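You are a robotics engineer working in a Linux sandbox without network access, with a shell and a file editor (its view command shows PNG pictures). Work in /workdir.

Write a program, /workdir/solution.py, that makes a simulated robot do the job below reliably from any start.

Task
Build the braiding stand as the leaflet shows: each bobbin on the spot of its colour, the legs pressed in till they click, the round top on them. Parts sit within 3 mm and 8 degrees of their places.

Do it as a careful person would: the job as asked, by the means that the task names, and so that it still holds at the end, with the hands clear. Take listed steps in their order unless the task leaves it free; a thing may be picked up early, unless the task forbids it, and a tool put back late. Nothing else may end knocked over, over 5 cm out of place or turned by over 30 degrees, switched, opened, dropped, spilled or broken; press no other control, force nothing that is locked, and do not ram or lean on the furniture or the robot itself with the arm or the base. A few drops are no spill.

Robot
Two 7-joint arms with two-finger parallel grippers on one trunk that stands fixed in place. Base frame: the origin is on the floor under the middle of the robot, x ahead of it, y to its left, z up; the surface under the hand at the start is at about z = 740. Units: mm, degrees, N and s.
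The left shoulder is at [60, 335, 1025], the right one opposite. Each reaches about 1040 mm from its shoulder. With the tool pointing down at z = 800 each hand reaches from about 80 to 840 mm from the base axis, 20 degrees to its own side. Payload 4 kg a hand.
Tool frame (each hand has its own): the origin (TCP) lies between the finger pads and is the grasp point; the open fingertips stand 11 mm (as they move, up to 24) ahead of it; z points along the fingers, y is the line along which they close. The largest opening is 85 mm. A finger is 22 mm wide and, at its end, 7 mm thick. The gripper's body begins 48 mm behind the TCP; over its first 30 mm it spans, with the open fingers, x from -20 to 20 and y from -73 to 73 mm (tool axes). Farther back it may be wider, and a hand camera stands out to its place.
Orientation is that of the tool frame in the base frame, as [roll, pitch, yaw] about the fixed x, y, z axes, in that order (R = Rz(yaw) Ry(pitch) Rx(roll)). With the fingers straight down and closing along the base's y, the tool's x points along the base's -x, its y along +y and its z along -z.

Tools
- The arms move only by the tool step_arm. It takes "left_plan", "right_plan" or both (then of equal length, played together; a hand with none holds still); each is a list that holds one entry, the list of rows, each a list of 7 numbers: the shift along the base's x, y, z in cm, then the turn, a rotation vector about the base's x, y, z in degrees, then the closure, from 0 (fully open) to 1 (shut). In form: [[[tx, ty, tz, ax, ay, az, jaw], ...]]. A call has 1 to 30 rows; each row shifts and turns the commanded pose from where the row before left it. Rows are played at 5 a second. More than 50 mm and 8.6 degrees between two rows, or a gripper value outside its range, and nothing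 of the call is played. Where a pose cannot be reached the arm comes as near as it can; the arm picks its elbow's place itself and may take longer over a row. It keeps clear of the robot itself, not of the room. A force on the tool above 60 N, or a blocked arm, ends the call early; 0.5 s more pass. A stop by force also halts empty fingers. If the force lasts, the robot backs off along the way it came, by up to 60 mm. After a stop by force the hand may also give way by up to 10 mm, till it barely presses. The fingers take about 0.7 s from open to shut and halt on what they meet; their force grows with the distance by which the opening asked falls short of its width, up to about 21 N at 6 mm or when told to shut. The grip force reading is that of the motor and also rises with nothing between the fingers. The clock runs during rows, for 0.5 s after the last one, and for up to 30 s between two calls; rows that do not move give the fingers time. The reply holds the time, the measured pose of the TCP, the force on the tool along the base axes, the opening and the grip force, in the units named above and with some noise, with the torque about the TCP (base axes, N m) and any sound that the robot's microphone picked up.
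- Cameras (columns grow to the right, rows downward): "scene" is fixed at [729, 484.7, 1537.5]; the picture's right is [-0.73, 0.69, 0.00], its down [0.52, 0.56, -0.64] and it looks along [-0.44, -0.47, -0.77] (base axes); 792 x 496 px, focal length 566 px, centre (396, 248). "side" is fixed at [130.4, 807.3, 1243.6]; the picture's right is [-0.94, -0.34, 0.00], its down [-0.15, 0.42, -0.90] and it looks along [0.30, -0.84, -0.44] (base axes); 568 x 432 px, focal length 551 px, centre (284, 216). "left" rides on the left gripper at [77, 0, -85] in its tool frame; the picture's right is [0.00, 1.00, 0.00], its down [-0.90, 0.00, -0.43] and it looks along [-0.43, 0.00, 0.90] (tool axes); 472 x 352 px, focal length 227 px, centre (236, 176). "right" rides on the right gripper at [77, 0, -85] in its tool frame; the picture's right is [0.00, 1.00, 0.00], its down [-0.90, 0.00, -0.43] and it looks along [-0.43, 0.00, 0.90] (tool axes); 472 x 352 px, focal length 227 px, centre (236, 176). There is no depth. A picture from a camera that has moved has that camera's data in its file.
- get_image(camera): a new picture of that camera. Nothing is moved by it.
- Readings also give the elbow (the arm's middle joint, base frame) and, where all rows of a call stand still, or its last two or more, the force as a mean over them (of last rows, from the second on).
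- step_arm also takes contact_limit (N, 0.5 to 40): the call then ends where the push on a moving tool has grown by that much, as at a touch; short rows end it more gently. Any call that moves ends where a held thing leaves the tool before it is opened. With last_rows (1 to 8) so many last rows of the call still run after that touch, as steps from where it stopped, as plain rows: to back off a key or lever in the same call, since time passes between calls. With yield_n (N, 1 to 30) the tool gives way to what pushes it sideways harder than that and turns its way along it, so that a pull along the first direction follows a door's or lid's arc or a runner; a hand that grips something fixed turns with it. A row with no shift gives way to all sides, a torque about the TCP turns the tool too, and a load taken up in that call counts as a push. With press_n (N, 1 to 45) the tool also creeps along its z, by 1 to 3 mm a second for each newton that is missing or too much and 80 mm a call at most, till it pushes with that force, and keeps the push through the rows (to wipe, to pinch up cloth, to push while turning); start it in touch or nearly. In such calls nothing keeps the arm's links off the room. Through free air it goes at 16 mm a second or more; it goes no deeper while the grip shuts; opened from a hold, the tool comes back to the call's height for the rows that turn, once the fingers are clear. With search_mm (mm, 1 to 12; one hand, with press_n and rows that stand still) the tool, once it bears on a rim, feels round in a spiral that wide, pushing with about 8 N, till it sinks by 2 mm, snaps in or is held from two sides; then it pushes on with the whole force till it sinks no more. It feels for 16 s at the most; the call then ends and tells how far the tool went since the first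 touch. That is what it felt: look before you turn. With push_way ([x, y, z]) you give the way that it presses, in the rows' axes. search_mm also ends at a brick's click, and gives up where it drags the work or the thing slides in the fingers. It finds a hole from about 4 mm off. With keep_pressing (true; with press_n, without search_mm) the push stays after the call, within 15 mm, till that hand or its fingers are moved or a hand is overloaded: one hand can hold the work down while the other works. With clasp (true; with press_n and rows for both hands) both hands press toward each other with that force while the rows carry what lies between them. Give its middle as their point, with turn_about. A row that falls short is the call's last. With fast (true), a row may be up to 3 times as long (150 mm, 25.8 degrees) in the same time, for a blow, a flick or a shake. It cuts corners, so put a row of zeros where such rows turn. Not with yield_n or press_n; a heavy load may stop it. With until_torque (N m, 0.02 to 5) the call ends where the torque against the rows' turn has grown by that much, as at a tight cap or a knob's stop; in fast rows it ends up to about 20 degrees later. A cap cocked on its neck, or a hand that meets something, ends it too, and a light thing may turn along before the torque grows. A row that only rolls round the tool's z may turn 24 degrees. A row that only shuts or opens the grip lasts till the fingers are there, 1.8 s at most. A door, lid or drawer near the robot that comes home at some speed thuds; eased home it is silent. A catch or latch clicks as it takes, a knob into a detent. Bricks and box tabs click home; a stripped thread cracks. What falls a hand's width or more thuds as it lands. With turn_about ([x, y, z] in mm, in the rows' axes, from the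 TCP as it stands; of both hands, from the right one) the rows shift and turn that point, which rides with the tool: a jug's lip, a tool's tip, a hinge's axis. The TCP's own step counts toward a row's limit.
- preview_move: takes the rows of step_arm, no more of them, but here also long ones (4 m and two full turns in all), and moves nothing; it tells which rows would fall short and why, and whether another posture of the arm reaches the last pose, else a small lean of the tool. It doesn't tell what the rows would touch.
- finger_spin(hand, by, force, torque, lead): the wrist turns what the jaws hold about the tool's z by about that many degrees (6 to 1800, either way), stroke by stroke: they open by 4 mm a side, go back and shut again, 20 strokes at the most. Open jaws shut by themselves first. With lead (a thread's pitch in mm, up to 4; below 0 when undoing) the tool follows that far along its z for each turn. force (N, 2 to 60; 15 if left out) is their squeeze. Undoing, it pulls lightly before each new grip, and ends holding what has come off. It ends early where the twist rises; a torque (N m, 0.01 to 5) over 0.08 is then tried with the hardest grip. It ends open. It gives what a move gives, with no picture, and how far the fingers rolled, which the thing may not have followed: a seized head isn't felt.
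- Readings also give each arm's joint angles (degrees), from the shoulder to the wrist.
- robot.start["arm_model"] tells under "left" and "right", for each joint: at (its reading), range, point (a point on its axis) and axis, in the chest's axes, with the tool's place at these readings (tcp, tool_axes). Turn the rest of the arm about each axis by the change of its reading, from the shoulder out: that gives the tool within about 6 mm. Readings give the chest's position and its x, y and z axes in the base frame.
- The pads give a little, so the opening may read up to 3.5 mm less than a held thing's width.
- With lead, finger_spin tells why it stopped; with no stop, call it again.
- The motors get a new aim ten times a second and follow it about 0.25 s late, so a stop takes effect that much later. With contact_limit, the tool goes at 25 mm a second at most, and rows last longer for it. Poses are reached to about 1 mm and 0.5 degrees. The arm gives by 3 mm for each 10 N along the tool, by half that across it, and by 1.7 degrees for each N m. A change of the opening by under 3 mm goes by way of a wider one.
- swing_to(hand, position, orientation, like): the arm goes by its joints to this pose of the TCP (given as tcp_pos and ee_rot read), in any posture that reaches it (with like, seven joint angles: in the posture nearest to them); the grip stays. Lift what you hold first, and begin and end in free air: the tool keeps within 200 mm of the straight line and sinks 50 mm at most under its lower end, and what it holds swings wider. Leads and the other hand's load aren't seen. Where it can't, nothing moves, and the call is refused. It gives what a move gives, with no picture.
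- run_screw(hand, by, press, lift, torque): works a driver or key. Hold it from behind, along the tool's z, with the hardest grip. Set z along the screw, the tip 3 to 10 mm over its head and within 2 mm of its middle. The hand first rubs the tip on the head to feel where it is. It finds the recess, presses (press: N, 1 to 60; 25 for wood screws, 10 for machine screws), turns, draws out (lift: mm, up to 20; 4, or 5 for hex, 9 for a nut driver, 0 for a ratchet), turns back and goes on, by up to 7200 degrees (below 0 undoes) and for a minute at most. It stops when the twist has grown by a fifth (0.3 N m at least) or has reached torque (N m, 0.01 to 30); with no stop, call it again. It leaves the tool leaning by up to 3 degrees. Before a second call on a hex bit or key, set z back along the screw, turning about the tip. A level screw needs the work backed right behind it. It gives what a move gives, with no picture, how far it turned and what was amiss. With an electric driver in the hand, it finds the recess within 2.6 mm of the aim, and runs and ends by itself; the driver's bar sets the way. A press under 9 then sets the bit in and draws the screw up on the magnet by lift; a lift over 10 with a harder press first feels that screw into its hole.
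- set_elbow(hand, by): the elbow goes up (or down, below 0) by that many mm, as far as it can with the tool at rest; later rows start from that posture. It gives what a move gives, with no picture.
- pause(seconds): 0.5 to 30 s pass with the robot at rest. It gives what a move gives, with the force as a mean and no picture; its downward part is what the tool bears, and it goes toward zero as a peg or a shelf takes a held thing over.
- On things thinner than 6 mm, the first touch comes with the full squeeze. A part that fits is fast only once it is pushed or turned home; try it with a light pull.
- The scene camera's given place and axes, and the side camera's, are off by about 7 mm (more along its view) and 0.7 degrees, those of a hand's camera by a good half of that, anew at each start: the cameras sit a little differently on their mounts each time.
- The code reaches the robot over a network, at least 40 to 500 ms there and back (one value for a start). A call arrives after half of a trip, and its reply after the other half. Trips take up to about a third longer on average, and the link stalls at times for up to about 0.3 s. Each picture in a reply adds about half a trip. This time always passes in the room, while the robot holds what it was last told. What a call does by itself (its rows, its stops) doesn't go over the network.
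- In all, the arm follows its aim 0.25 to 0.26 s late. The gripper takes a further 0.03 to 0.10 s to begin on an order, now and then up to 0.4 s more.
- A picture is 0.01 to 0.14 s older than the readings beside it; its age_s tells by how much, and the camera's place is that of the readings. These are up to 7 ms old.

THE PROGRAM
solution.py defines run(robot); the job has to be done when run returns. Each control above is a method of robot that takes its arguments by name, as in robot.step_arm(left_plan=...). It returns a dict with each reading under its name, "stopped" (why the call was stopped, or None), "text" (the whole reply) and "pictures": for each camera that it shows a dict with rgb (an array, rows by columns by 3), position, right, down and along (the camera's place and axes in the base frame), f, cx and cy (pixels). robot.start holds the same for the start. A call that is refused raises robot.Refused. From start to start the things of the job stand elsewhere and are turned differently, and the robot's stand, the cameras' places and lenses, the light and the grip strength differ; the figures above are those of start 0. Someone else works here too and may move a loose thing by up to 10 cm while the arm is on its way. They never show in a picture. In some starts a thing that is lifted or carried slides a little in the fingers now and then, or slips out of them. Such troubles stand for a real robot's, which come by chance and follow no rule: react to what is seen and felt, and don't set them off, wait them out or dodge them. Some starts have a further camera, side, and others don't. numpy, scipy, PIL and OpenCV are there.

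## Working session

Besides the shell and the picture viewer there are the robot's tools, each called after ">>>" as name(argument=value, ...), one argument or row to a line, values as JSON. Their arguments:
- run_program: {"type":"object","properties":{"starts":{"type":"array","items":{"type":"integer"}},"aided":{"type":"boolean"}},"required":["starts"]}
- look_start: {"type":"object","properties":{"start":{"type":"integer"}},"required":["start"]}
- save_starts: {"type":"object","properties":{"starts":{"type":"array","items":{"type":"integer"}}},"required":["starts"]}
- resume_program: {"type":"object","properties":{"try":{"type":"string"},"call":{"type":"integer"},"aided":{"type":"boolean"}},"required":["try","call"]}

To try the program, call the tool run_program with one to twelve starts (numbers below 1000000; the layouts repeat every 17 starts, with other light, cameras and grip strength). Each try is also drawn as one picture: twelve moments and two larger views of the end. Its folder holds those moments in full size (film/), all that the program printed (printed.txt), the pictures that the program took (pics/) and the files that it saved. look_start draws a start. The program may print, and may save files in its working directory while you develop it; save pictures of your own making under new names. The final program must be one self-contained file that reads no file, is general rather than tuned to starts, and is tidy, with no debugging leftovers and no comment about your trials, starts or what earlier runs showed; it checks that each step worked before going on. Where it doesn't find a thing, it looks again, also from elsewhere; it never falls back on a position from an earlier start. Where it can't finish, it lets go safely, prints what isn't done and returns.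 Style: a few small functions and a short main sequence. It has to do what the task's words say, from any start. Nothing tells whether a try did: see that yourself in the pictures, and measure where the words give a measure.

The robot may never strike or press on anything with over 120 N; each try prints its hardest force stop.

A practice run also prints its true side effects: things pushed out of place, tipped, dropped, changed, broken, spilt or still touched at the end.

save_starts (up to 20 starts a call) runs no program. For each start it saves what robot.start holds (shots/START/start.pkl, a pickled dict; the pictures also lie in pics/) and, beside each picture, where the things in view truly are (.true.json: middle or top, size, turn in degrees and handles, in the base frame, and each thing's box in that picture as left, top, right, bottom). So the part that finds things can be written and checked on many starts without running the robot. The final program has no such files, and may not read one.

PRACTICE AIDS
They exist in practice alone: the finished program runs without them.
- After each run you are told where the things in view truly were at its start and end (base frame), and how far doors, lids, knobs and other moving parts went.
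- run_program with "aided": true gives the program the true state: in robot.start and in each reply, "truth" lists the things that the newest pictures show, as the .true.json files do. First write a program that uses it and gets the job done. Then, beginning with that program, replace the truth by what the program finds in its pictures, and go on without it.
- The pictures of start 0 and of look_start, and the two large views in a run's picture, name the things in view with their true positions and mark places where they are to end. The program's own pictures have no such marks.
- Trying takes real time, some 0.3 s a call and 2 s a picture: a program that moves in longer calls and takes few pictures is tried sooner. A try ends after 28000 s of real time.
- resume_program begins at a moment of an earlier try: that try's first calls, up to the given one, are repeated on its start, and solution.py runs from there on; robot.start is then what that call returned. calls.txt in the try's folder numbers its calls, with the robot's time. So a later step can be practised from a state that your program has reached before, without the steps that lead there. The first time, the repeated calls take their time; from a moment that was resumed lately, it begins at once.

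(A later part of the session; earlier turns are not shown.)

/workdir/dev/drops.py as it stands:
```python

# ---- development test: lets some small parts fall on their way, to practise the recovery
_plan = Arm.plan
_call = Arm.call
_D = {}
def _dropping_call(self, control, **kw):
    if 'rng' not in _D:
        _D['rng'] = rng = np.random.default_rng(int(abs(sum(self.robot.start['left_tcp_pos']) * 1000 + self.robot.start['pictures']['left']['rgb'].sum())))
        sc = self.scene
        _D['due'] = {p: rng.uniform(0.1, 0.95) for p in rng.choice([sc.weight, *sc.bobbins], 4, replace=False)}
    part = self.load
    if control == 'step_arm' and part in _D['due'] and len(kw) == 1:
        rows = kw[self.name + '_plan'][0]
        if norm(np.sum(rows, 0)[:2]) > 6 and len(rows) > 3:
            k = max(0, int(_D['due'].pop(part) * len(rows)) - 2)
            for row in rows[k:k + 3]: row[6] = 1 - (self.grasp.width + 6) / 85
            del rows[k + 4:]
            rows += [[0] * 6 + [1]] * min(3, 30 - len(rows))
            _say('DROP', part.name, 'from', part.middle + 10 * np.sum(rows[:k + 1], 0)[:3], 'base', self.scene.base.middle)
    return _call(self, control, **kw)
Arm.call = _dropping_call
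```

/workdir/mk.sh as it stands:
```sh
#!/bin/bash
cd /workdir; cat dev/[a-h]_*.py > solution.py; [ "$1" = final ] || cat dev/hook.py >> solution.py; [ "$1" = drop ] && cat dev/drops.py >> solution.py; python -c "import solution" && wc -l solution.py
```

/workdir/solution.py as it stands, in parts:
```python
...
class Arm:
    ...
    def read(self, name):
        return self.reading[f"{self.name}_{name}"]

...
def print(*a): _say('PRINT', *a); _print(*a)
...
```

```bash
cd /workdir; n=$(grep -n "===== round top" runs/023_start119/trace.txt | head -1 | cut -d: -f1); tail -n +$n runs/023_start119/trace.txt | cut -c1-250; grep -c "search_mm" runs/023*/trace.txt | tr '\n' ' '; grep -h "review\|out of reach" runs/023*/trace.txt | cut -c1-200
```

```text
[334 565s p84] choose_grasp ===== round top left w55/69 in part [ -0.  -47.5  12. ] [  0.   0. -10.] at [ 454.7 -193.6  776.2] z [ -0.   0. -10.] posture [662.6  65.3 -53.3] 
[342 579s p86] confirm round top True 0.93 (0.81/0.81) at [ 454.5 -239.8  773.2] tilt 0.1/0 err [-0.5  0.2  0.2] 
[346 586s p87] check_grip 0.87/0.87 0.87/0.87 w 54.6 grip [-0.6 47.5  1.8] TRUE [-0.3 47.9  2.1] axis [0.2 0.2] at [ 454.6 -239.6  773.2] tilt 0.1/0 err [-0.4  0.4  0.2] off [  44.4 -244.7 -186.9] 
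[349 591s p87]    > stopped in row 7 (left hand): the held thing left the tool {} [[-0.1, 0.1, 2.5]]
[350 593s p87] PRINT Trying again: the round top slipped out of the fingers.
[366 624s p91] find round top 0.88 at [ 427.2 -195.5  773.6] tilt 0.1/0 err [ 0.2 -1.5  0.6] 
[370 632s p91] choose_grasp ===== round top left w55/69 in part [ -0.  -47.5  24. ] [  0.   0. -10.] at [ 450.9 -154.3  787.7] z [ -0.   0. -10.] posture [630.5  60.3 -21.4] 
[377 646s p93] confirm round top True 0.93 (0.87/0.87 0.87/0.87) at [ 426.8 -193.8  773.4] tilt 0.3/0 err [-0.2  0.2  0.4] 
[381 652s p94] check_grip 0.89/0.90 0.89/0.89 w 55.3 grip [-1.2 47.4 14.7] TRUE [-0.5 46.9 15. ] axis [-0.3 -0.4] at [ 426.1 -193.1  773.3] tilt 0.6/1 err [-0.9 -0.1  0.3] off [  16.  -198.2 -186.8] 
[385 659s p95] check_grip 0.90/0.90 0.90/0.90 w 55.3 grip [-0.9 47.4 14.7] TRUE [ 0.3 47.1 14.9] axis [-0.3 -0.6] at [ 268.9 -157.5  998.2] tilt 0.2/0 err [-1.1  0.5  0.2] off [-141.1 -162.    38.1] 
[385 659s p95] confirm base True 0.75 (0.75/0.75) at [409.4   5.2 772.2] tilt 0.0/0 err [-0.6  0.2 -0.8] 
[388 663s p96] check_grip 0.90/0.89 0.90/0.90 w 55.3 grip [-0.8 47.4 14.6] TRUE [-0.7 47.3 14.5] axis [-0.3 -0.6] at [ 409.9    5.9 1002. ] tilt 0.2/0 err [-0.1 -0.1 -0. ] off [ 0.5  0.8 41.8] 
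[390 666s p97] check_grip 0.90/0.89 0.90/0.90 w 55.3 grip [-0.8 47.2 14.2] TRUE [-1.  46.9 14.6] axis [-0.3 -0.6] at [409.1   5.6 977.4] tilt 0.1/0 err [ 0.1 -0.4  0.4] off [-0.3  0.5 17.2] 
[391 668s p97]    > stopped in row 1 (left hand): touch {'contact_limit': 9} [[-0.3, 0.4, -0.4]]
[391 668s p97] insert True short 1.5 
[397 675s p99] confirm round top True 0.91 (0.90/0.89 0.90/0.90) at [410.3   4.9 961.2] tilt 0.2/0 err [-0.7 -0.1  0.2] 
[409 698s p103] confirm base True 0.59 (0.59/0.59) at [409.6   4.9 772.4] tilt 0.0/0 err [-0.4 -0.1 -0.6] 
[409 698s p103] confirm counterweight True 0.58 (0.58/0.63) at [409.6   4.9 787.4] tilt 0.0/0 err [-0.4  0.9 -0.6] 
[409 698s p103] confirm red bobbin True 0.69 (0.69/0.74) at [339.6   4.8 790.4] tilt 0.0/0 err [-1.4 -0.2 -0.6] 
[409 698s p103] confirm green bobbin True 0.76 (0.76/0.75) at [409.5  74.9 790.4] tilt 0.0/0 err [-0.5 -0.1 -0.6] 
[409 698s p103] confirm yellow bobbin True 0.64 (0.64/0.65) at [479.6   5.  790.4] tilt 0.0/0 err [-1.4 -0.  -0.6] 
[409 698s p103] confirm blue bobbin True 0.55 (0.51/0.55!) at [409.7 -65.1 790.4] tilt 0.0/0 err [-1.3  0.9 -0.6] 
[409 698s p103] confirm round top True 0.88 (0.51/0.55!) at [409.6   4.8 960.4] tilt 0.0/0 err [-1.4 -0.2 -0.6] 
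[411 708s p103] PRINT The braiding stand is built.
runs/023_start119/trace.txt:0 runs/023_start120/trace.txt:1 runs/023_start123/trace.txt:0 runs/023_start125/trace.txt:1 runs/023_start128/trace.txt:0 runs/023_start129/trace.txt:0 runs/023_start131/trace.txt:1 runs/023_start132/trace.txt:0 runs/023_start133/trace.txt:0 runs/023_start135/trace.txt:0 
```

```bash
cd /workdir; for s in 120 125 131; do grep -B5 -A2 "search_mm" runs/023_start$s/trace.txt | grep -v "confirm base" | cut -c1-330; echo; done
```

```text
[142 286s p39] check_grip 0.41/0.40 0.41/0.61! w 35.2 grip [-2.9  1.   8.6] TRUE [-2.9  0.  11.5] axis [44.5  0.3] at [ 377.2 -456.1  760.1] tilt 95.8/90 err [-0.8 -2.1  2.1] off [ -60.8 -393.7  -10.2] 
[148 296s p40] check_grip 0.49/0.59 0.49/0.60 w 35.0 grip [0.4 1.  5.9] TRUE [-3.  -0.4 14.1] axis [44.5  0.3] at [440.7 -46.  846.8] tilt 0.1/8 err [-3.3  3.   7.8] off [ 1.1 -2.  55.6] 
[149 299s p40]    > stopped in row 2 (right hand): touch {'contact_limit': 4} [[0.0, 0.3, 0.5]]
[150 300s p40]    > stopped in row 1 (right hand): touch {'contact_limit': 9} [[0.5, -0.2, 0.7]]
[151 310s p40]    > stopped in row 6 (right hand): it sank and bears again, or is held from two sides {'press_n': 8, 'push_way': [0, 0, -1], 'search_mm': 4} [[0.6, -0.4, 2.0]]
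[151 310s p40] insert True short 7.3 
[157 316s p42] confirm red bobbin True 0.57 (0.57/0.59) at [438.4 -45.9 792.6] tilt 2.1/0 err [-1.6 -0.9  1.6] 

[129 230s p36] check_grip 0.79/0.80 0.79/0.82 w 36.2 grip [-2.6 -0.4  8.2] TRUE [-1.5  0.4  6.9] axis [-0.2  0.3] at [440.8  52.4 842.7] tilt 0.2/0 err [-1.2 -0.6 -1.3] off [ 0.2 -2.2 51.6] 
[131 232s p37] check_grip 0.83/0.79 0.83/0.84 w 36.2 grip [-2.1 -0.4  7.4] TRUE [-1.5 -0.3  6.7] axis [-0.2  0.3] at [440.6  56.5 820.3] tilt 0.2/0 err [-0.4 -0.5 -0.7] off [ 0.4  0.5 29. ] 
[132 234s p37]    > stopped in row 1 (right hand): touch {'contact_limit': 9} [[0.6, -0.2, 0.1]]
[133 238s p37]    > stopped in row 6 (right hand): it sank and bears again, or is held from two sides {'press_n': 8, 'push_way': [0, 0, -1], 'search_mm': 4} [[-0.1, 0.4, -0.3]]
[133 238s p37] insert True short -0.7 
[139 243s p39] confirm red bobbin True 0.82 (0.82/0.74) at [439.8  56.8 792.1] tilt 0.3/0 err [-0.2  0.8  1.1] 

[209 351s p60] check_grip 0.74/0.74 0.74/0.74 w 35.9 grip [-0.6  1.4 11.6] TRUE [0.7 0.4 8.6] axis [ 9.5 -0.4] at [683.2   4.7 821.8] tilt 0.3/5 err [ 0.2 -1.3 -3.2] off [ 1.4 -0.3 30.1] 
[211 352s p61] check_grip 0.76/0.77 0.76/0.76 w 35.9 grip [-0.5  1.4 11.3] TRUE [ 1.3 -0.7  8.8] axis [ 9.5 -0.4] at [682.5   4.6 822.3] tilt 0.2/5 err [ 0.5 -2.4 -2.7] off [ 0.7 -0.2 30.3] 
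[212 355s p61]    > stopped in row 2 (right hand): touch {'contact_limit': 9} [[-1.0, -1.0, 1.2]]
[213 358s p61]    > stopped in row 6 (right hand): it sank and bears again, or is held from two sides {'press_n': 8, 'push_way': [0, 0, -1], 'search_mm': 4} [[-0.6, 0.0, 1.0]]
[213 358s p61] insert True short -2.9 
[219 364s p63] confirm yellow bobbin True 0.80 (0.80/0.71) at [681.6   4.5 792.4] tilt 0.1/0 err [ 1.6 -0.5  1.4] 
```

```bash
cd /workdir; ./mk.sh final; python -m pyflakes solution.py 2>&1 | head; awk 'length>115 {print FILENAME": "FNR": "length}' dev/[a-g]_*.py; python - <<'E'
import ast,re
s=open('solution.py').read();t=ast.parse(s)
names=set()
for n in ast.walk(t):
    if isinstance(n,(ast.FunctionDef,ast.ClassDef)): names.add(n.name)
    if isinstance(n,ast.Name) and isinstance(n.ctx,ast.Store): names.add(n.id)
    if isinstance(n,ast.arg): names.add(n.arg)
    if isinstance(n,ast.alias): names.add((n.asname or n.name))
print([n for n in names if len(re.findall(r'\b'+re.escape(n)+r'\b',s))<2])
F=[(n.end_lineno-n.lineno+1,n.name) for n in ast.walk(t) if isinstance(n,ast.FunctionDef)]
print(len(F),sorted(F)[::-1][:12])
E
```

```text
1322 solution.py
python3.13: No module named pyflakes
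dev/e_scene.py: 23: 116
dev/e_scene.py: 219: 122
dev/e_scene.py: 228: 117
dev/f_arm.py: 138: 123
dev/g_job.py: 158: 129
dev/g_job.py: 160: 121
dev/g_job.py: 248: 117
['run']
133 [(22, 'route'), (22, 'check_grip'), (21, 'hunches'), (20, 'run'), (20, 'match_edges'), (20, 'find'), (19, 'pick'), (19, 'free_spots'), (19, 'choose_grasp'), (18, 'likeness'), (18, 'install'), (17, 'play')]
```

```bash
cd /workdir && wc -l solution.py dev/[a-g]_*.py && cat mk.sh && awk 'length>115 {print FILENAME": "FNR": "length}' dev/[a-g]_*.py
```

```text
  1322 solution.py
   107 dev/a_geometry.py
   118 dev/b_shapes.py
   198 dev/c_vision.py
    18 dev/d_hand.py
   263 dev/e_scene.py
   194 dev/f_arm.py
   424 dev/g_job.py
  2644 total
#!/bin/bash
cd /workdir; cat dev/[a-h]_*.py > solution.py; [ "$1" = final ] || cat dev/hook.py >> solution.py; [ "$1" = drop ] && cat dev/drops.py >> solution.py; python -c "import solution" && wc -l solution.py
dev/e_scene.py: 23: 116
dev/e_scene.py: 219: 122
dev/e_scene.py: 228: 117
dev/f_arm.py: 138: 123
dev/g_job.py: 158: 129
dev/g_job.py: 160: 121
dev/g_job.py: 248: 117
```

```bash
cd /workdir && sed -n 1,480p solution.py
```

```text
"""Builds the braiding stand: counterweight, four bobbins, four legs, round top.

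Units are mm, degrees and N. Poses are 4 x 4 matrices in the base frame. Things are found by
fitting their shapes to the pictures of the hand cameras, which are calibrated on the stand's base.
"""
import re
from contextlib import suppress
from dataclasses import dataclass, field, replace
from functools import cache, cached_property
from itertools import product

import cv2
import numpy as np
from numpy.linalg import inv, norm
from scipy.spatial.transform import Rotation

UP = np.array([0.0, 0.0, 1.0])
TABLE_Z = 740.0


class Trouble(Exception):
    """A step could not be done."""


class OutOfReach(Trouble):
    """An arm could not keep to its path."""


# ---------------------------------------------------------------- geometry

def unit(v):
    return v / np.maximum(norm(v, axis=-1, keepdims=True), 1e-9)


def pose(at=(0, 0, 0), turn=(0, 0, 0)):
    """The pose with this position and this rotation vector; rows of them give a stack of poses."""
    T = np.zeros((*np.broadcast_shapes(np.shape(at), np.shape(turn))[:-1], 4, 4))
    T[..., :3, :3] = Rotation.from_rotvec(turn, degrees=True).as_matrix()
    T[..., :3, 3], T[..., 3, 3] = at, 1
    return T


def apply(T, points):
    return np.asarray(points) @ T[:3, :3].T + T[:3, 3]


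def spun(T, degrees):
    """T turned about its own z."""
    return T @ pose(turn=UP * degrees)


def raised(T, height):
    return pose(UP * height) @ T


def moved(T, shift=(0, 0, 0), turn=(0, 0, 0), about=(0, 0, 0)):
    """T shifted, and turned about one of its own points; both in the base's axes."""
    pivot = apply(T, about)
    return pose(pivot + shift, turn) @ pose(-pivot) @ T


def difference(A, B):
    """The shift and the rotation vector that lead from A to B."""
    turn = Rotation.from_matrix(B[:3, :3] @ A[:3, :3].T).as_rotvec(degrees=True)
    return B[:3, 3] - A[:3, 3], turn


def pointing(axis, at=(0, 0, 0)):
    """A pose with its z along the axis and its y level."""
    return pose(at, UP * np.degrees(np.arctan2(axis[1], axis[0]))) @ pose(turn=(0, angle(axis, UP), 0))


def heading(T):
    return np.degrees(np.arctan2(T[1, 0], T[0, 0]))


def angle(a, b):
    return np.degrees(np.arccos(np.clip(unit(np.asarray(a)) @ unit(np.asarray(b)), -1, 1)))


def upright(T):
    return T[2, 2] > 0.9


def circle(radius, count, height=0.0):
    a = np.linspace(0, 2 * np.pi, count, endpoint=False)
    return np.c_[radius * np.cos(a), radius * np.sin(a), np.full(count, height)]


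def grid(*axes):
    return np.stack(np.meshgrid(*axes, indexing="ij"), -1).reshape(-1, len(axes)).astype(float)


def box(low, high, step=1e6):
    """The corners of a box; with a step, points that fill it."""
    return grid(*[np.linspace(a, b, int(np.ceil((b - a) / step)) + 1) for a, b in zip(low, high)])


def draw_heights(canvas, blocks, to_pixels):
    """Paints the hull of each block of points with the height of its top, the highest last."""
    for block in sorted(blocks, key=lambda points: points[:, 2].max()):
        hull = cv2.convexHull(np.clip(to_pixels(block), -3000, 3000).round().astype(np.int32))
        cv2.fillConvexPoly(canvas, hull, float(block[:, 2].max()))
    return canvas


DOWN = pose(turn=(0, 180, 0))


# ---------------------------------------------------------------- shapes

@dataclass(eq=False)
class Shape:
    """What a thing looks like, in its own frame: origin in the middle of its foot, z up."""
    profile: list = ()      # (height, radius) of a turned thing
    rings: list = ()        # round edges: (x, y, height, radius)
    lines: list = ()        # straight edges: (from, to)
    paint: list = ()        # (colour, points on the surface)
    marks: list = ()        # likewise, for the faces that tell it from other things of its colour
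    blocks: list = ()       # sets of points whose hulls hold the thing
    symmetry: float = 360   # it looks the same when turned by this much
    detail: float = 2       # points on a round edge for each mm of its radius

    @cached_property
    def hull(self):
        return np.vstack(self.blocks)

    @cached_property
    def middle(self):
        return UP * self.hull[:, 2].max() / 2

    @cached_property
    def fixed_edges(self):
        pieces = [line(a, b) for a, b in self.lines]
        for *centre, radius in self.rings:
            spokes = circle(1, int(np.clip(self.detail * radius, 14, 72)))
            pieces.append(np.c_[centre + radius * spokes, np.cross(UP, spokes)])
        return np.vstack(pieces)

    def outline(self, eye):
        """Points on the edges that are seen from the eye, and the edges' directions there."""
        pieces = [self.fixed_edges]
        for (low, radius), (high, upper_radius) in zip(self.profile, self.profile[1:]):
            if radius == upper_radius and high - low > 4 and norm(eye[:2]) > 1.2 * radius:
                aside = np.arccos(radius / norm(eye[:2]))
                for a in np.arctan2(eye[1], eye[0]) + np.array([-aside, aside]):
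                    x, y = radius * np.cos(a), radius * np.sin(a)
                    pieces.append(line((x, y, low + 1), (x, y, high - 1)))
        edges = np.vstack(pieces)
        edges = edges[self.shows(edges[:, :3], eye)]
        return edges[:, :3], edges[:, 3:]

    def shows(self, points, eye, room=-0.05):
        """Which of the points the thing doesn't hide itself; with room, by a clear angle."""
        if not self.profile:
            return np.ones(len(points), bool)
        steps = np.geomspace(1.5, 60, 18)
        ray = points[:, None] + unit(eye - points)[:, None] * steps[:, None]
        radius = np.interp(ray[..., 2], *np.transpose(self.profile), left=-9, right=-9)
        return (np.hypot(ray[..., 0], ray[..., 1]) > radius + room * np.minimum(steps, 4)).all(1)


def line(a, b):
    """Points along a straight edge, with its direction."""
    way = np.subtract(b, a, dtype=float)
    points = np.linspace(a, b, int(np.clip(norm(way) / 3, 2, 32)))
    return np.c_[points, np.tile(unit(way), (len(points), 1))]


def rectangle(low, high):
    """The edges of a rectangle that has two of them along y."""
    corners = [low, (low[0], high[1], low[2]), high, (high[0], low[1], high[2])]
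    return list(zip(corners, corners[1:] + corners[:1]))


def skin(radius, *heights):
    return np.vstack([circle(radius, 16, height) for height in heights])


def rims(*rings):
    return [(0, 0, height, radius) for height, radius in rings]


def bobbin_shape(colour):
    half = [(0, 16), (2, 18), (7, 18), (9, 15.8)]
    profile = half + [(38 - height, radius) for height, radius in half[::-1]]
    return Shape(profile=profile, rings=rims(*profile, (0, 5.8), (38, 5.8)),
                 paint=[(colour, skin(15.8, 12, 17, 21, 26))], marks=[("wood", skin(11.5, 0, 38))],
                 blocks=[skin(18, 0, 38)], symmetry=0)


WEIGHT = Shape(profile=[(0, 12.7), (1.3, 14), (28, 14), (31, 4.5), (36, 4.5), (38, 8), (47, 8), (48, 7)],
               rings=rims((1.3, 14), (28, 14), (38, 8), (48, 7.2)),
               paint=[("yellow", np.vstack([skin(14, 4, 13, 22), skin(11, 29), skin(8, 42)]))],
               blocks=[skin(14, 0, 30), skin(8, 30, 48)], symmetry=0)
LEG = Shape(profile=[(0, 6), (14, 6), (14.01, 9), (193, 9), (194, 8), (194.01, 5), (199, 5), (204, 2.8)],
            rings=rims((14, 9), (24.5, 9), (193, 9), (194, 5), (204, 2.8)),
            paint=[("yellow", skin(9, 17, 21)), ("wood", skin(9, 60, 120, 180))],
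            marks=[("yellow", skin(9, 17, 21))],
            blocks=[skin(9, low, low + 34) for low in range(0, 204, 34)], symmetry=0, detail=5)

BASE_TOP, PEG_TOP = 20, 42
SPOTS = {"red": (-70, 0), "green": (0, 70), "yellow": (70, 0), "blue": (0, -70)}
HOLES = list(product((-42, 42), repeat=2))
BASE = Shape(rings=[(*at, BASE_TOP, 21.5) for at in SPOTS.values()]
             + [(*at, BASE_TOP, 6.8) for at in HOLES] + rims((BASE_TOP, 15.3)),
             lines=rectangle((-94, -94, BASE_TOP), (94, 94, BASE_TOP)),
             paint=[(colour, circle(19, 12, BASE_TOP) + (*at, 0)) for colour, at in SPOTS.items()],
             blocks=[box((-95, -95, 0), (95, 95, BASE_TOP))]
             + [skin(4, BASE_TOP, PEG_TOP) + (*at, 0) for at in SPOTS.values()])
TOP = Shape(profile=[(0, 75), (14, 75)],
            rings=rims((1, 75), (15.7, 73.5), (14, 23.3)) + [(*at, 18, 3) for at in HOLES],
            paint=[("wood", np.vstack([circle(35, 8, 18), circle(68, 16, 18)]))],
            blocks=[skin(76, 0, 18)], symmetry=90)

MAT_TOP, BOARD_HALF = 12, np.array([155, 360])
RACK = [(x, y, 18) for y in (200, 260) for x in (20, 90)]
BOARD = Shape(lines=rectangle((-151, -356, MAT_TOP), (151, 356, MAT_TOP))
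              + rectangle((0, 175, 32), (110, 285, 32)),
              paint=[("mat", grid([-140, -60, 140], np.linspace(-345, 345, 10), [MAT_TOP]))],
              blocks=[box((*-BOARD_HALF, 0), (*BOARD_HALF, MAT_TOP)), box((0, 175, 0), (110, 285, 32))]
              + [box((-10, y - 6, 0), (140, y + 6, 24)) for y in (-293, -197)])
LEAFLET = Shape(lines=rectangle((0, -210, 0), (135, 210, 265)),
                paint=[("white", grid([3], np.linspace(-200, 200, 20), [6]))],
                blocks=[box((0.51 * low, -210, low), (195, 210, low + 19)) for low in range(0, 265, 19)])


# ---------------------------------------------------------------- pictures

COLOURS = {"red": [(-25, 18, 0.5, 1)], "yellow": [(30, 65, 0.5, 1)], "green": [(75, 165, 0.3, 1)],
           "blue": [(212, 270, 0.3, 1)], "wood": [(28, 100, 0.08, 0.45), (28, 44, 0.45, 0.7)],
           "mat": [(160, 225, 0.07, 0.4)], "white": [(-60, 300, 0, 0.17)]}      # ranges of hue and saturation


@dataclass
class Lens:
    """A camera's errors: where it sits in its given frame, and its colour cast."""
    mount: np.ndarray = field(default_factory=pose)
    cast: np.ndarray = field(default_factory=lambda: np.ones(3))


class View:
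    """A hand camera's picture; hand holds the blocks of the hand that took it."""

    def __init__(self, picture, lens, hand):
        self.rgb = picture["rgb"].astype(np.float32)
        self.image = cv2.GaussianBlur(self.rgb, (0, 0), 0.7)
        self.focus, self.centre = picture["f"], np.array([picture["cx"], picture["cy"]]) - 0.5
        axes = Rotation.from_matrix(np.transpose([picture[k] for k in ("right", "down", "along")]))
        self.given = pose(picture["position"], axes.as_rotvec(degrees=True))
        self.lens, self.hand = lens, hand
        self.prepare([])

    def prepare(self, blocks):
        """Sorts the pixels by colour, and notes up to which height the hand or the blocks hide things."""
        blank = np.zeros(self.image.shape[:2], np.float32)
        cover = draw_heights(blank.copy(), blocks, self.project)
        cover[draw_heights(blank, self.hand, self.project) > 0] = np.inf
        self.cover = cv2.dilate(cover, np.ones((3, 3)))
        hue, saturation, _ = cv2.split(cv2.cvtColor(np.float32(self.rgb / self.lens.cast), cv2.COLOR_RGB2HSV))
        hue = (hue + 60) % 360 - 60
        self.coloured = {name: np.any([(hue >= h0) & (hue < h1) & (saturation >= s0) & (saturation <= s1)
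                                       for h0, h1, s0, s1 in ranges], 0) for name, ranges in COLOURS.items()}

    @cached_property
    def edge_distance(self):
        """For eight directions, each pixel's distance from the nearest edge of that direction."""
        slopes = [cv2.Sobel(32 * np.sqrt(self.image), -1, *order) for order in ((1, 0), (0, 1))]
        strongest = np.hypot(*slopes).argmax(2)[..., None]
        dx, dy = [np.take_along_axis(slope, strongest, 2)[..., 0] for slope in slopes]
        edge = cv2.Canny(np.int16(dx), np.int16(dy), 30, 55, L2gradient=True) > 0
        way = np.arctan2(dy, dx) * 8 / np.pi
        return np.array([cv2.distanceTransform(np.uint8(~edge | (abs((way - k + 4) % 8 - 4) > 1)),
                                               cv2.DIST_L2, 3) for k in range(8)])

    @property
    def eye(self):
        return apply(self.given, self.lens.mount[:3, 3])

    def project(self, points):
        camera = self.given @ self.lens.mount
        local = (points - camera[:3, 3]) @ camera[:3, :3]
        return self.focus * local[..., :2] / np.maximum(local[..., 2:], 1.0) + self.centre

    def pixels(self, points):
        """Rows and columns of the points, and which of them are in sight."""
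        u, v = np.moveaxis(self.project(points).round().astype(int), -1, 0)
        rows, columns = self.cover.shape
        inside = (u > 2) & (u < columns - 3) & (v > 2) & (v < rows - 3)
        at = v * inside, u * inside
        return at, inside & (points[..., 2] > self.cover[at] - 4)

    def across(self, points, directions):
        """Unit vectors in the picture that are square to these edges."""
        along = unit(self.project(points + 0.1 * directions) - self.project(points))
        return along[:, ::-1] * (1, -1)


def match_edges(view, shape, T, reach):
    """For the shape's edge points: the point, the picture's edge within reach (px), its normal."""
    points, directions = shape.outline(apply(inv(T), view.eye))
    seen = view.pixels(apply(T, points))[1]
    points, directions = points[seen], directions[seen]
    if not len(points):
        return points, np.zeros((0, 2)), np.zeros((0, 2))
    start = view.project(apply(T, points))
    normal = view.across(apply(T, points), directions @ T[:3, :3].T)
    steps = np.arange(-reach - 1.25, reach + 1.3, 0.5)
    strips = (start[:, None] + steps[:, None] * normal[:, None]).astype(np.float32)
    colours = cv2.remap(view.image, strips, None, cv2.INTER_CUBIC, borderMode=cv2.BORDER_REPLICATE)
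    contrast = norm(colours[:, 3:] - colours[:, :-3], axis=2)
    before, here, after = contrast[:, :-2], contrast[:, 1:-1], contrast[:, 2:]
    offsets = steps[1:-4] + 0.75
    merit = here * (here >= np.maximum(np.maximum(before, after), 7)) * np.exp(-(offsets / reach) ** 2)
    best = np.arange(len(points)), merit.argmax(1)
    fine = 0.25 * (before - after)[best] / np.minimum((before + after - 2 * here)[best], -1e-3)
    found = merit[best] > 0
    return points[found], (start + (offsets[best[1]] + fine)[:, None] * normal)[found], normal[found]


def misses(views, matches, T):
    """How far (px) the shape's edges at pose T are from the edges matched to them."""
    return np.concatenate([((view.project(apply(T, points)) - edge) * normal).sum(1)
                           for view, (points, edge, normal) in zip(views, matches)])


def solve(residuals, count, scale):
    """Robust least squares for parameters that are each expected to lie within about 1."""
    x = np.zeros(count)
    for _ in range(6):
        r = residuals(x)
        J = np.transpose([residuals(x + step) - r for step in 1e-3 * np.eye(count)]) / 1e-3
        weighted = J.T / (1 + (r / scale) ** 2) / (1.5 + scale) ** 2
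        x -= np.linalg.solve(weighted @ J + np.eye(count), weighted @ r + x)
    return x


def fit(shape, T, views, spread, axes=np.eye(3), reaches=(4, 2.5, 1.5)):
    """The pose near T that suits the pictures best.

    spread tells how far it may shift (mm) along and turn (degrees) about each of the axes.
    """
    def varied(x):
        step = x * spread
        return moved(T, axes @ step[:3], axes @ step[3:], shape.middle)

    best = T
    for reach in reaches:
        matches = [match_edges(view, shape, best, reach) for view in views]
        best = varied(solve(lambda x: misses(views, matches, varied(x)), 6, reach / 3))
    return best


def calibrate(lens, views, bases):
    """Sets the lens's mount so that all views show one base; gives that base's pose."""
    first = bases[0]

    def varied(x):
        step = x * (4, 4, 6, 0.5, 0.5, 0.5, 8, 8, 8, 0.3, 0.3, 2)
        lens.mount = pose(step[:3], step[3:6])
        return moved(first, step[6:9], step[9:])

    for reach in (2.5, 2, 1.5):
        matches = [match_edges(view, BASE, base, reach) for view, base in zip(views, bases)]
        bases = [varied(solve(lambda x: misses(views, matches, varied(x)), 12, reach / 3))] * len(views)
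    return bases[0]


def colour_cast(views, base):
    """The camera's tint, from the red, green and blue spots, which add up to a known near-grey."""
    spots = [apply(base, circle(14, 8, BASE_TOP) + (*SPOTS[colour], 0)) for colour in ("red", "green", "blue")]
    total = sum(np.median(np.vstack([view.image[view.pixels(spot)[0]] for view in views]), 0)
                for spot in spots) / (1.05, 1, 1.08)
    return total / total.mean()


def likeness(shape, T, views, shifts=np.zeros((1, 3)), slack=0.0):
    """For each shift of T, how well the pictures show the shape's edges and paint there: 0 to 1."""
    edges, paint, marks = np.zeros((3, 2, len(shifts)))
    for view in views:
        eye = apply(inv(T), view.eye)
        points, directions = (array[::2 if slack else 1] for array in shape.outline(eye))
        normal = view.across(apply(T, points), directions @ T[:3, :3].T)
        way = np.round(np.arctan2(normal[:, 1], normal[:, 0]) * 8 / np.pi).astype(int) % 8
        at, seen = view.pixels(apply(T, points) + shifts[:, None])
        tolerance = 1 + (slack + 0.6) * view.focus / norm(eye - shape.middle)
        near = np.clip(1.5 - view.edge_distance[(way, *at)] / tolerance, 0, 1)
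        edges += (near * seen).sum(1), seen.sum(1)
        for tally, faces in ((paint, shape.paint), (marks, shape.marks)):
            for colour, points in faces:
                at, seen = view.pixels(apply(T, points[shape.shows(points, eye, 0.35)]) + shifts[:, None])
                tally += (view.coloured[colour][at] & seen).sum(1), seen.sum(1)
    colouring = (paint[0] + 0.5) / (paint[1] + 1) * (marks[0] + 2) / (marks[1] + 2)
    return edges[0] / (edges[1] + 10) * np.sqrt(colouring)


def search(shape, views, guesses, extent, step, spread, axes=np.eye(3)):
    """The best pose within the extent (mm along the axes) of any of the guesses, and its likeness."""
    shifts = box(np.negative(extent), extent, step) @ axes.T
    scores = [likeness(shape, T, views, shifts, step / 2) for T in guesses]
    ranked = sorted(zip(scores, guesses), key=lambda pair: -pair[0].max())
    fits = [fit(shape, moved(T, shifts[score.argmax()]), views, spread, axes) for score, T in ranked[:5]]
    return max(((T, likeness(shape, T, views)[0]) for T in fits), key=lambda pair: pair[1])


def steady(near, far, margin=0.08):
    """Of two fits, the near one, unless the far one is clearly better."""
    return far if far[1] > near[1] + margin else near


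def patches(colour, views, places, count=7):
    """Those of the places at which the pictures agree best on this colour."""
    votes, voters = np.zeros((2, len(places)))
    for view in views:
        at, seen = view.pixels(places)
        votes += seen * np.sqrt(cv2.blur(np.float32(view.coloured[colour]), (11, 11)).clip(0)[at])
        voters += seen
    votes /= voters + 1
    found = []
    while len(found) < count and votes.max() > 0.05:
        found.append(places[votes.argmax()])
        votes[norm(places - found[-1], axis=1) < 30] = 0
    return found


# ---------------------------------------------------------------- the hand and the arm

def hand_boxes(width):
    """The boxes (low and high corner, tool frame) that hold a hand opened this wide."""
    tip = np.interp(width, (0, 36, 51, 70, 85), (24, 22, 20, 16, 11))
    finger = [((-11, 0, tip - 14), (11, 9, tip)), ((-11, 0, tip - 37), (11, 13, tip - 14)),
              ((-18, 0, -48), (18, 32, tip - 37))]
    fingers = [np.sort(np.add(corners, (0, width / 2, 0)) * (1, side, 1), 0)
               for corners in finger for side in (1, -1)]
    return fingers + [((-20, -70, -90), (20, 70, -48)), ((-56, -20, -125), (100, 20, -80)),
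                      ((-45, -48, -175), (82, 48, -122)), ((-40, -40, -360), (40, 40, -88))]


@cache
def hand_points(width):
    return np.vstack([box(low, high, 14 if low[2] > -50 else 21) for low, high in hand_boxes(width)])


# ---------------------------------------------------------------- what stands where

FLAT, FREE = (8, 8, 2, 0.1, 0.1, 3), (6, 6, 5, 8, 8, 8)     # how far a fit may move a thing
GLIMPSED, SEEN, SURE, PLAIN = 0.2, 0.3, 0.45, 0.57          # grades of likeness
LEANS = (0, 15, -15, 25, -25, 35, -35, 45, -45, 55, -55, 75, -75, 90, -90)


@dataclass(eq=False)
class Grasp:
    """A way to hold a part."""
    pose: np.ndarray        # of the tool, in the part's frame
    width: float            # between the pads
    opening: float          # of the fingers as they come and go
    cost: float


def grasps(width, heights, leans=LEANS, offsets=(0,), rolls=(0,), depths=(10, 16, 24)):
    """Grasps at these heights on a part's axis; the tool leans to the axis, or rolls to take the part's ends."""
    return [Grasp(pose((0, offset, height), (roll, lean, 0)) @ DOWN @ pose(UP * -depth), width, width + spare,
                  depth / 4 + abs(height - heights[0]) / 6 + (abs(lean) + abs(roll)) / 10 - spare / 2)
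            for height, lean, offset, roll, depth, spare in product(heights, leans, offsets, rolls, depths, (14, 8))
            if depth < 24 or 30 < lean < 60 or roll]


@dataclass
class Kind:
    """How a part is handled."""
    entry: float            # how far it goes into or onto its place
    held: float             # the height at which it is mostly held
    grasps: list


WEIGHT_KIND = Kind(8, 24, grasps(28, (24, 20)) + grasps(48, [24], [0], rolls=(90, -90), depths=(10, 16)))
BOBBIN_KIND = Kind(22, 16, grasps(36, (16, 19, 22, 28)) + grasps(38, [19], [0], rolls=(90, -90)))
LEG_KIND = Kind(14, 160, grasps(18, (160, 175)) + grasps(18, (100, 75, 125, 50, 30), (90, -90)))
TOP_KIND = Kind(10, 9, grasps(55, (2, 14), (0, 12, -12), (47.5, -47.5)))
```

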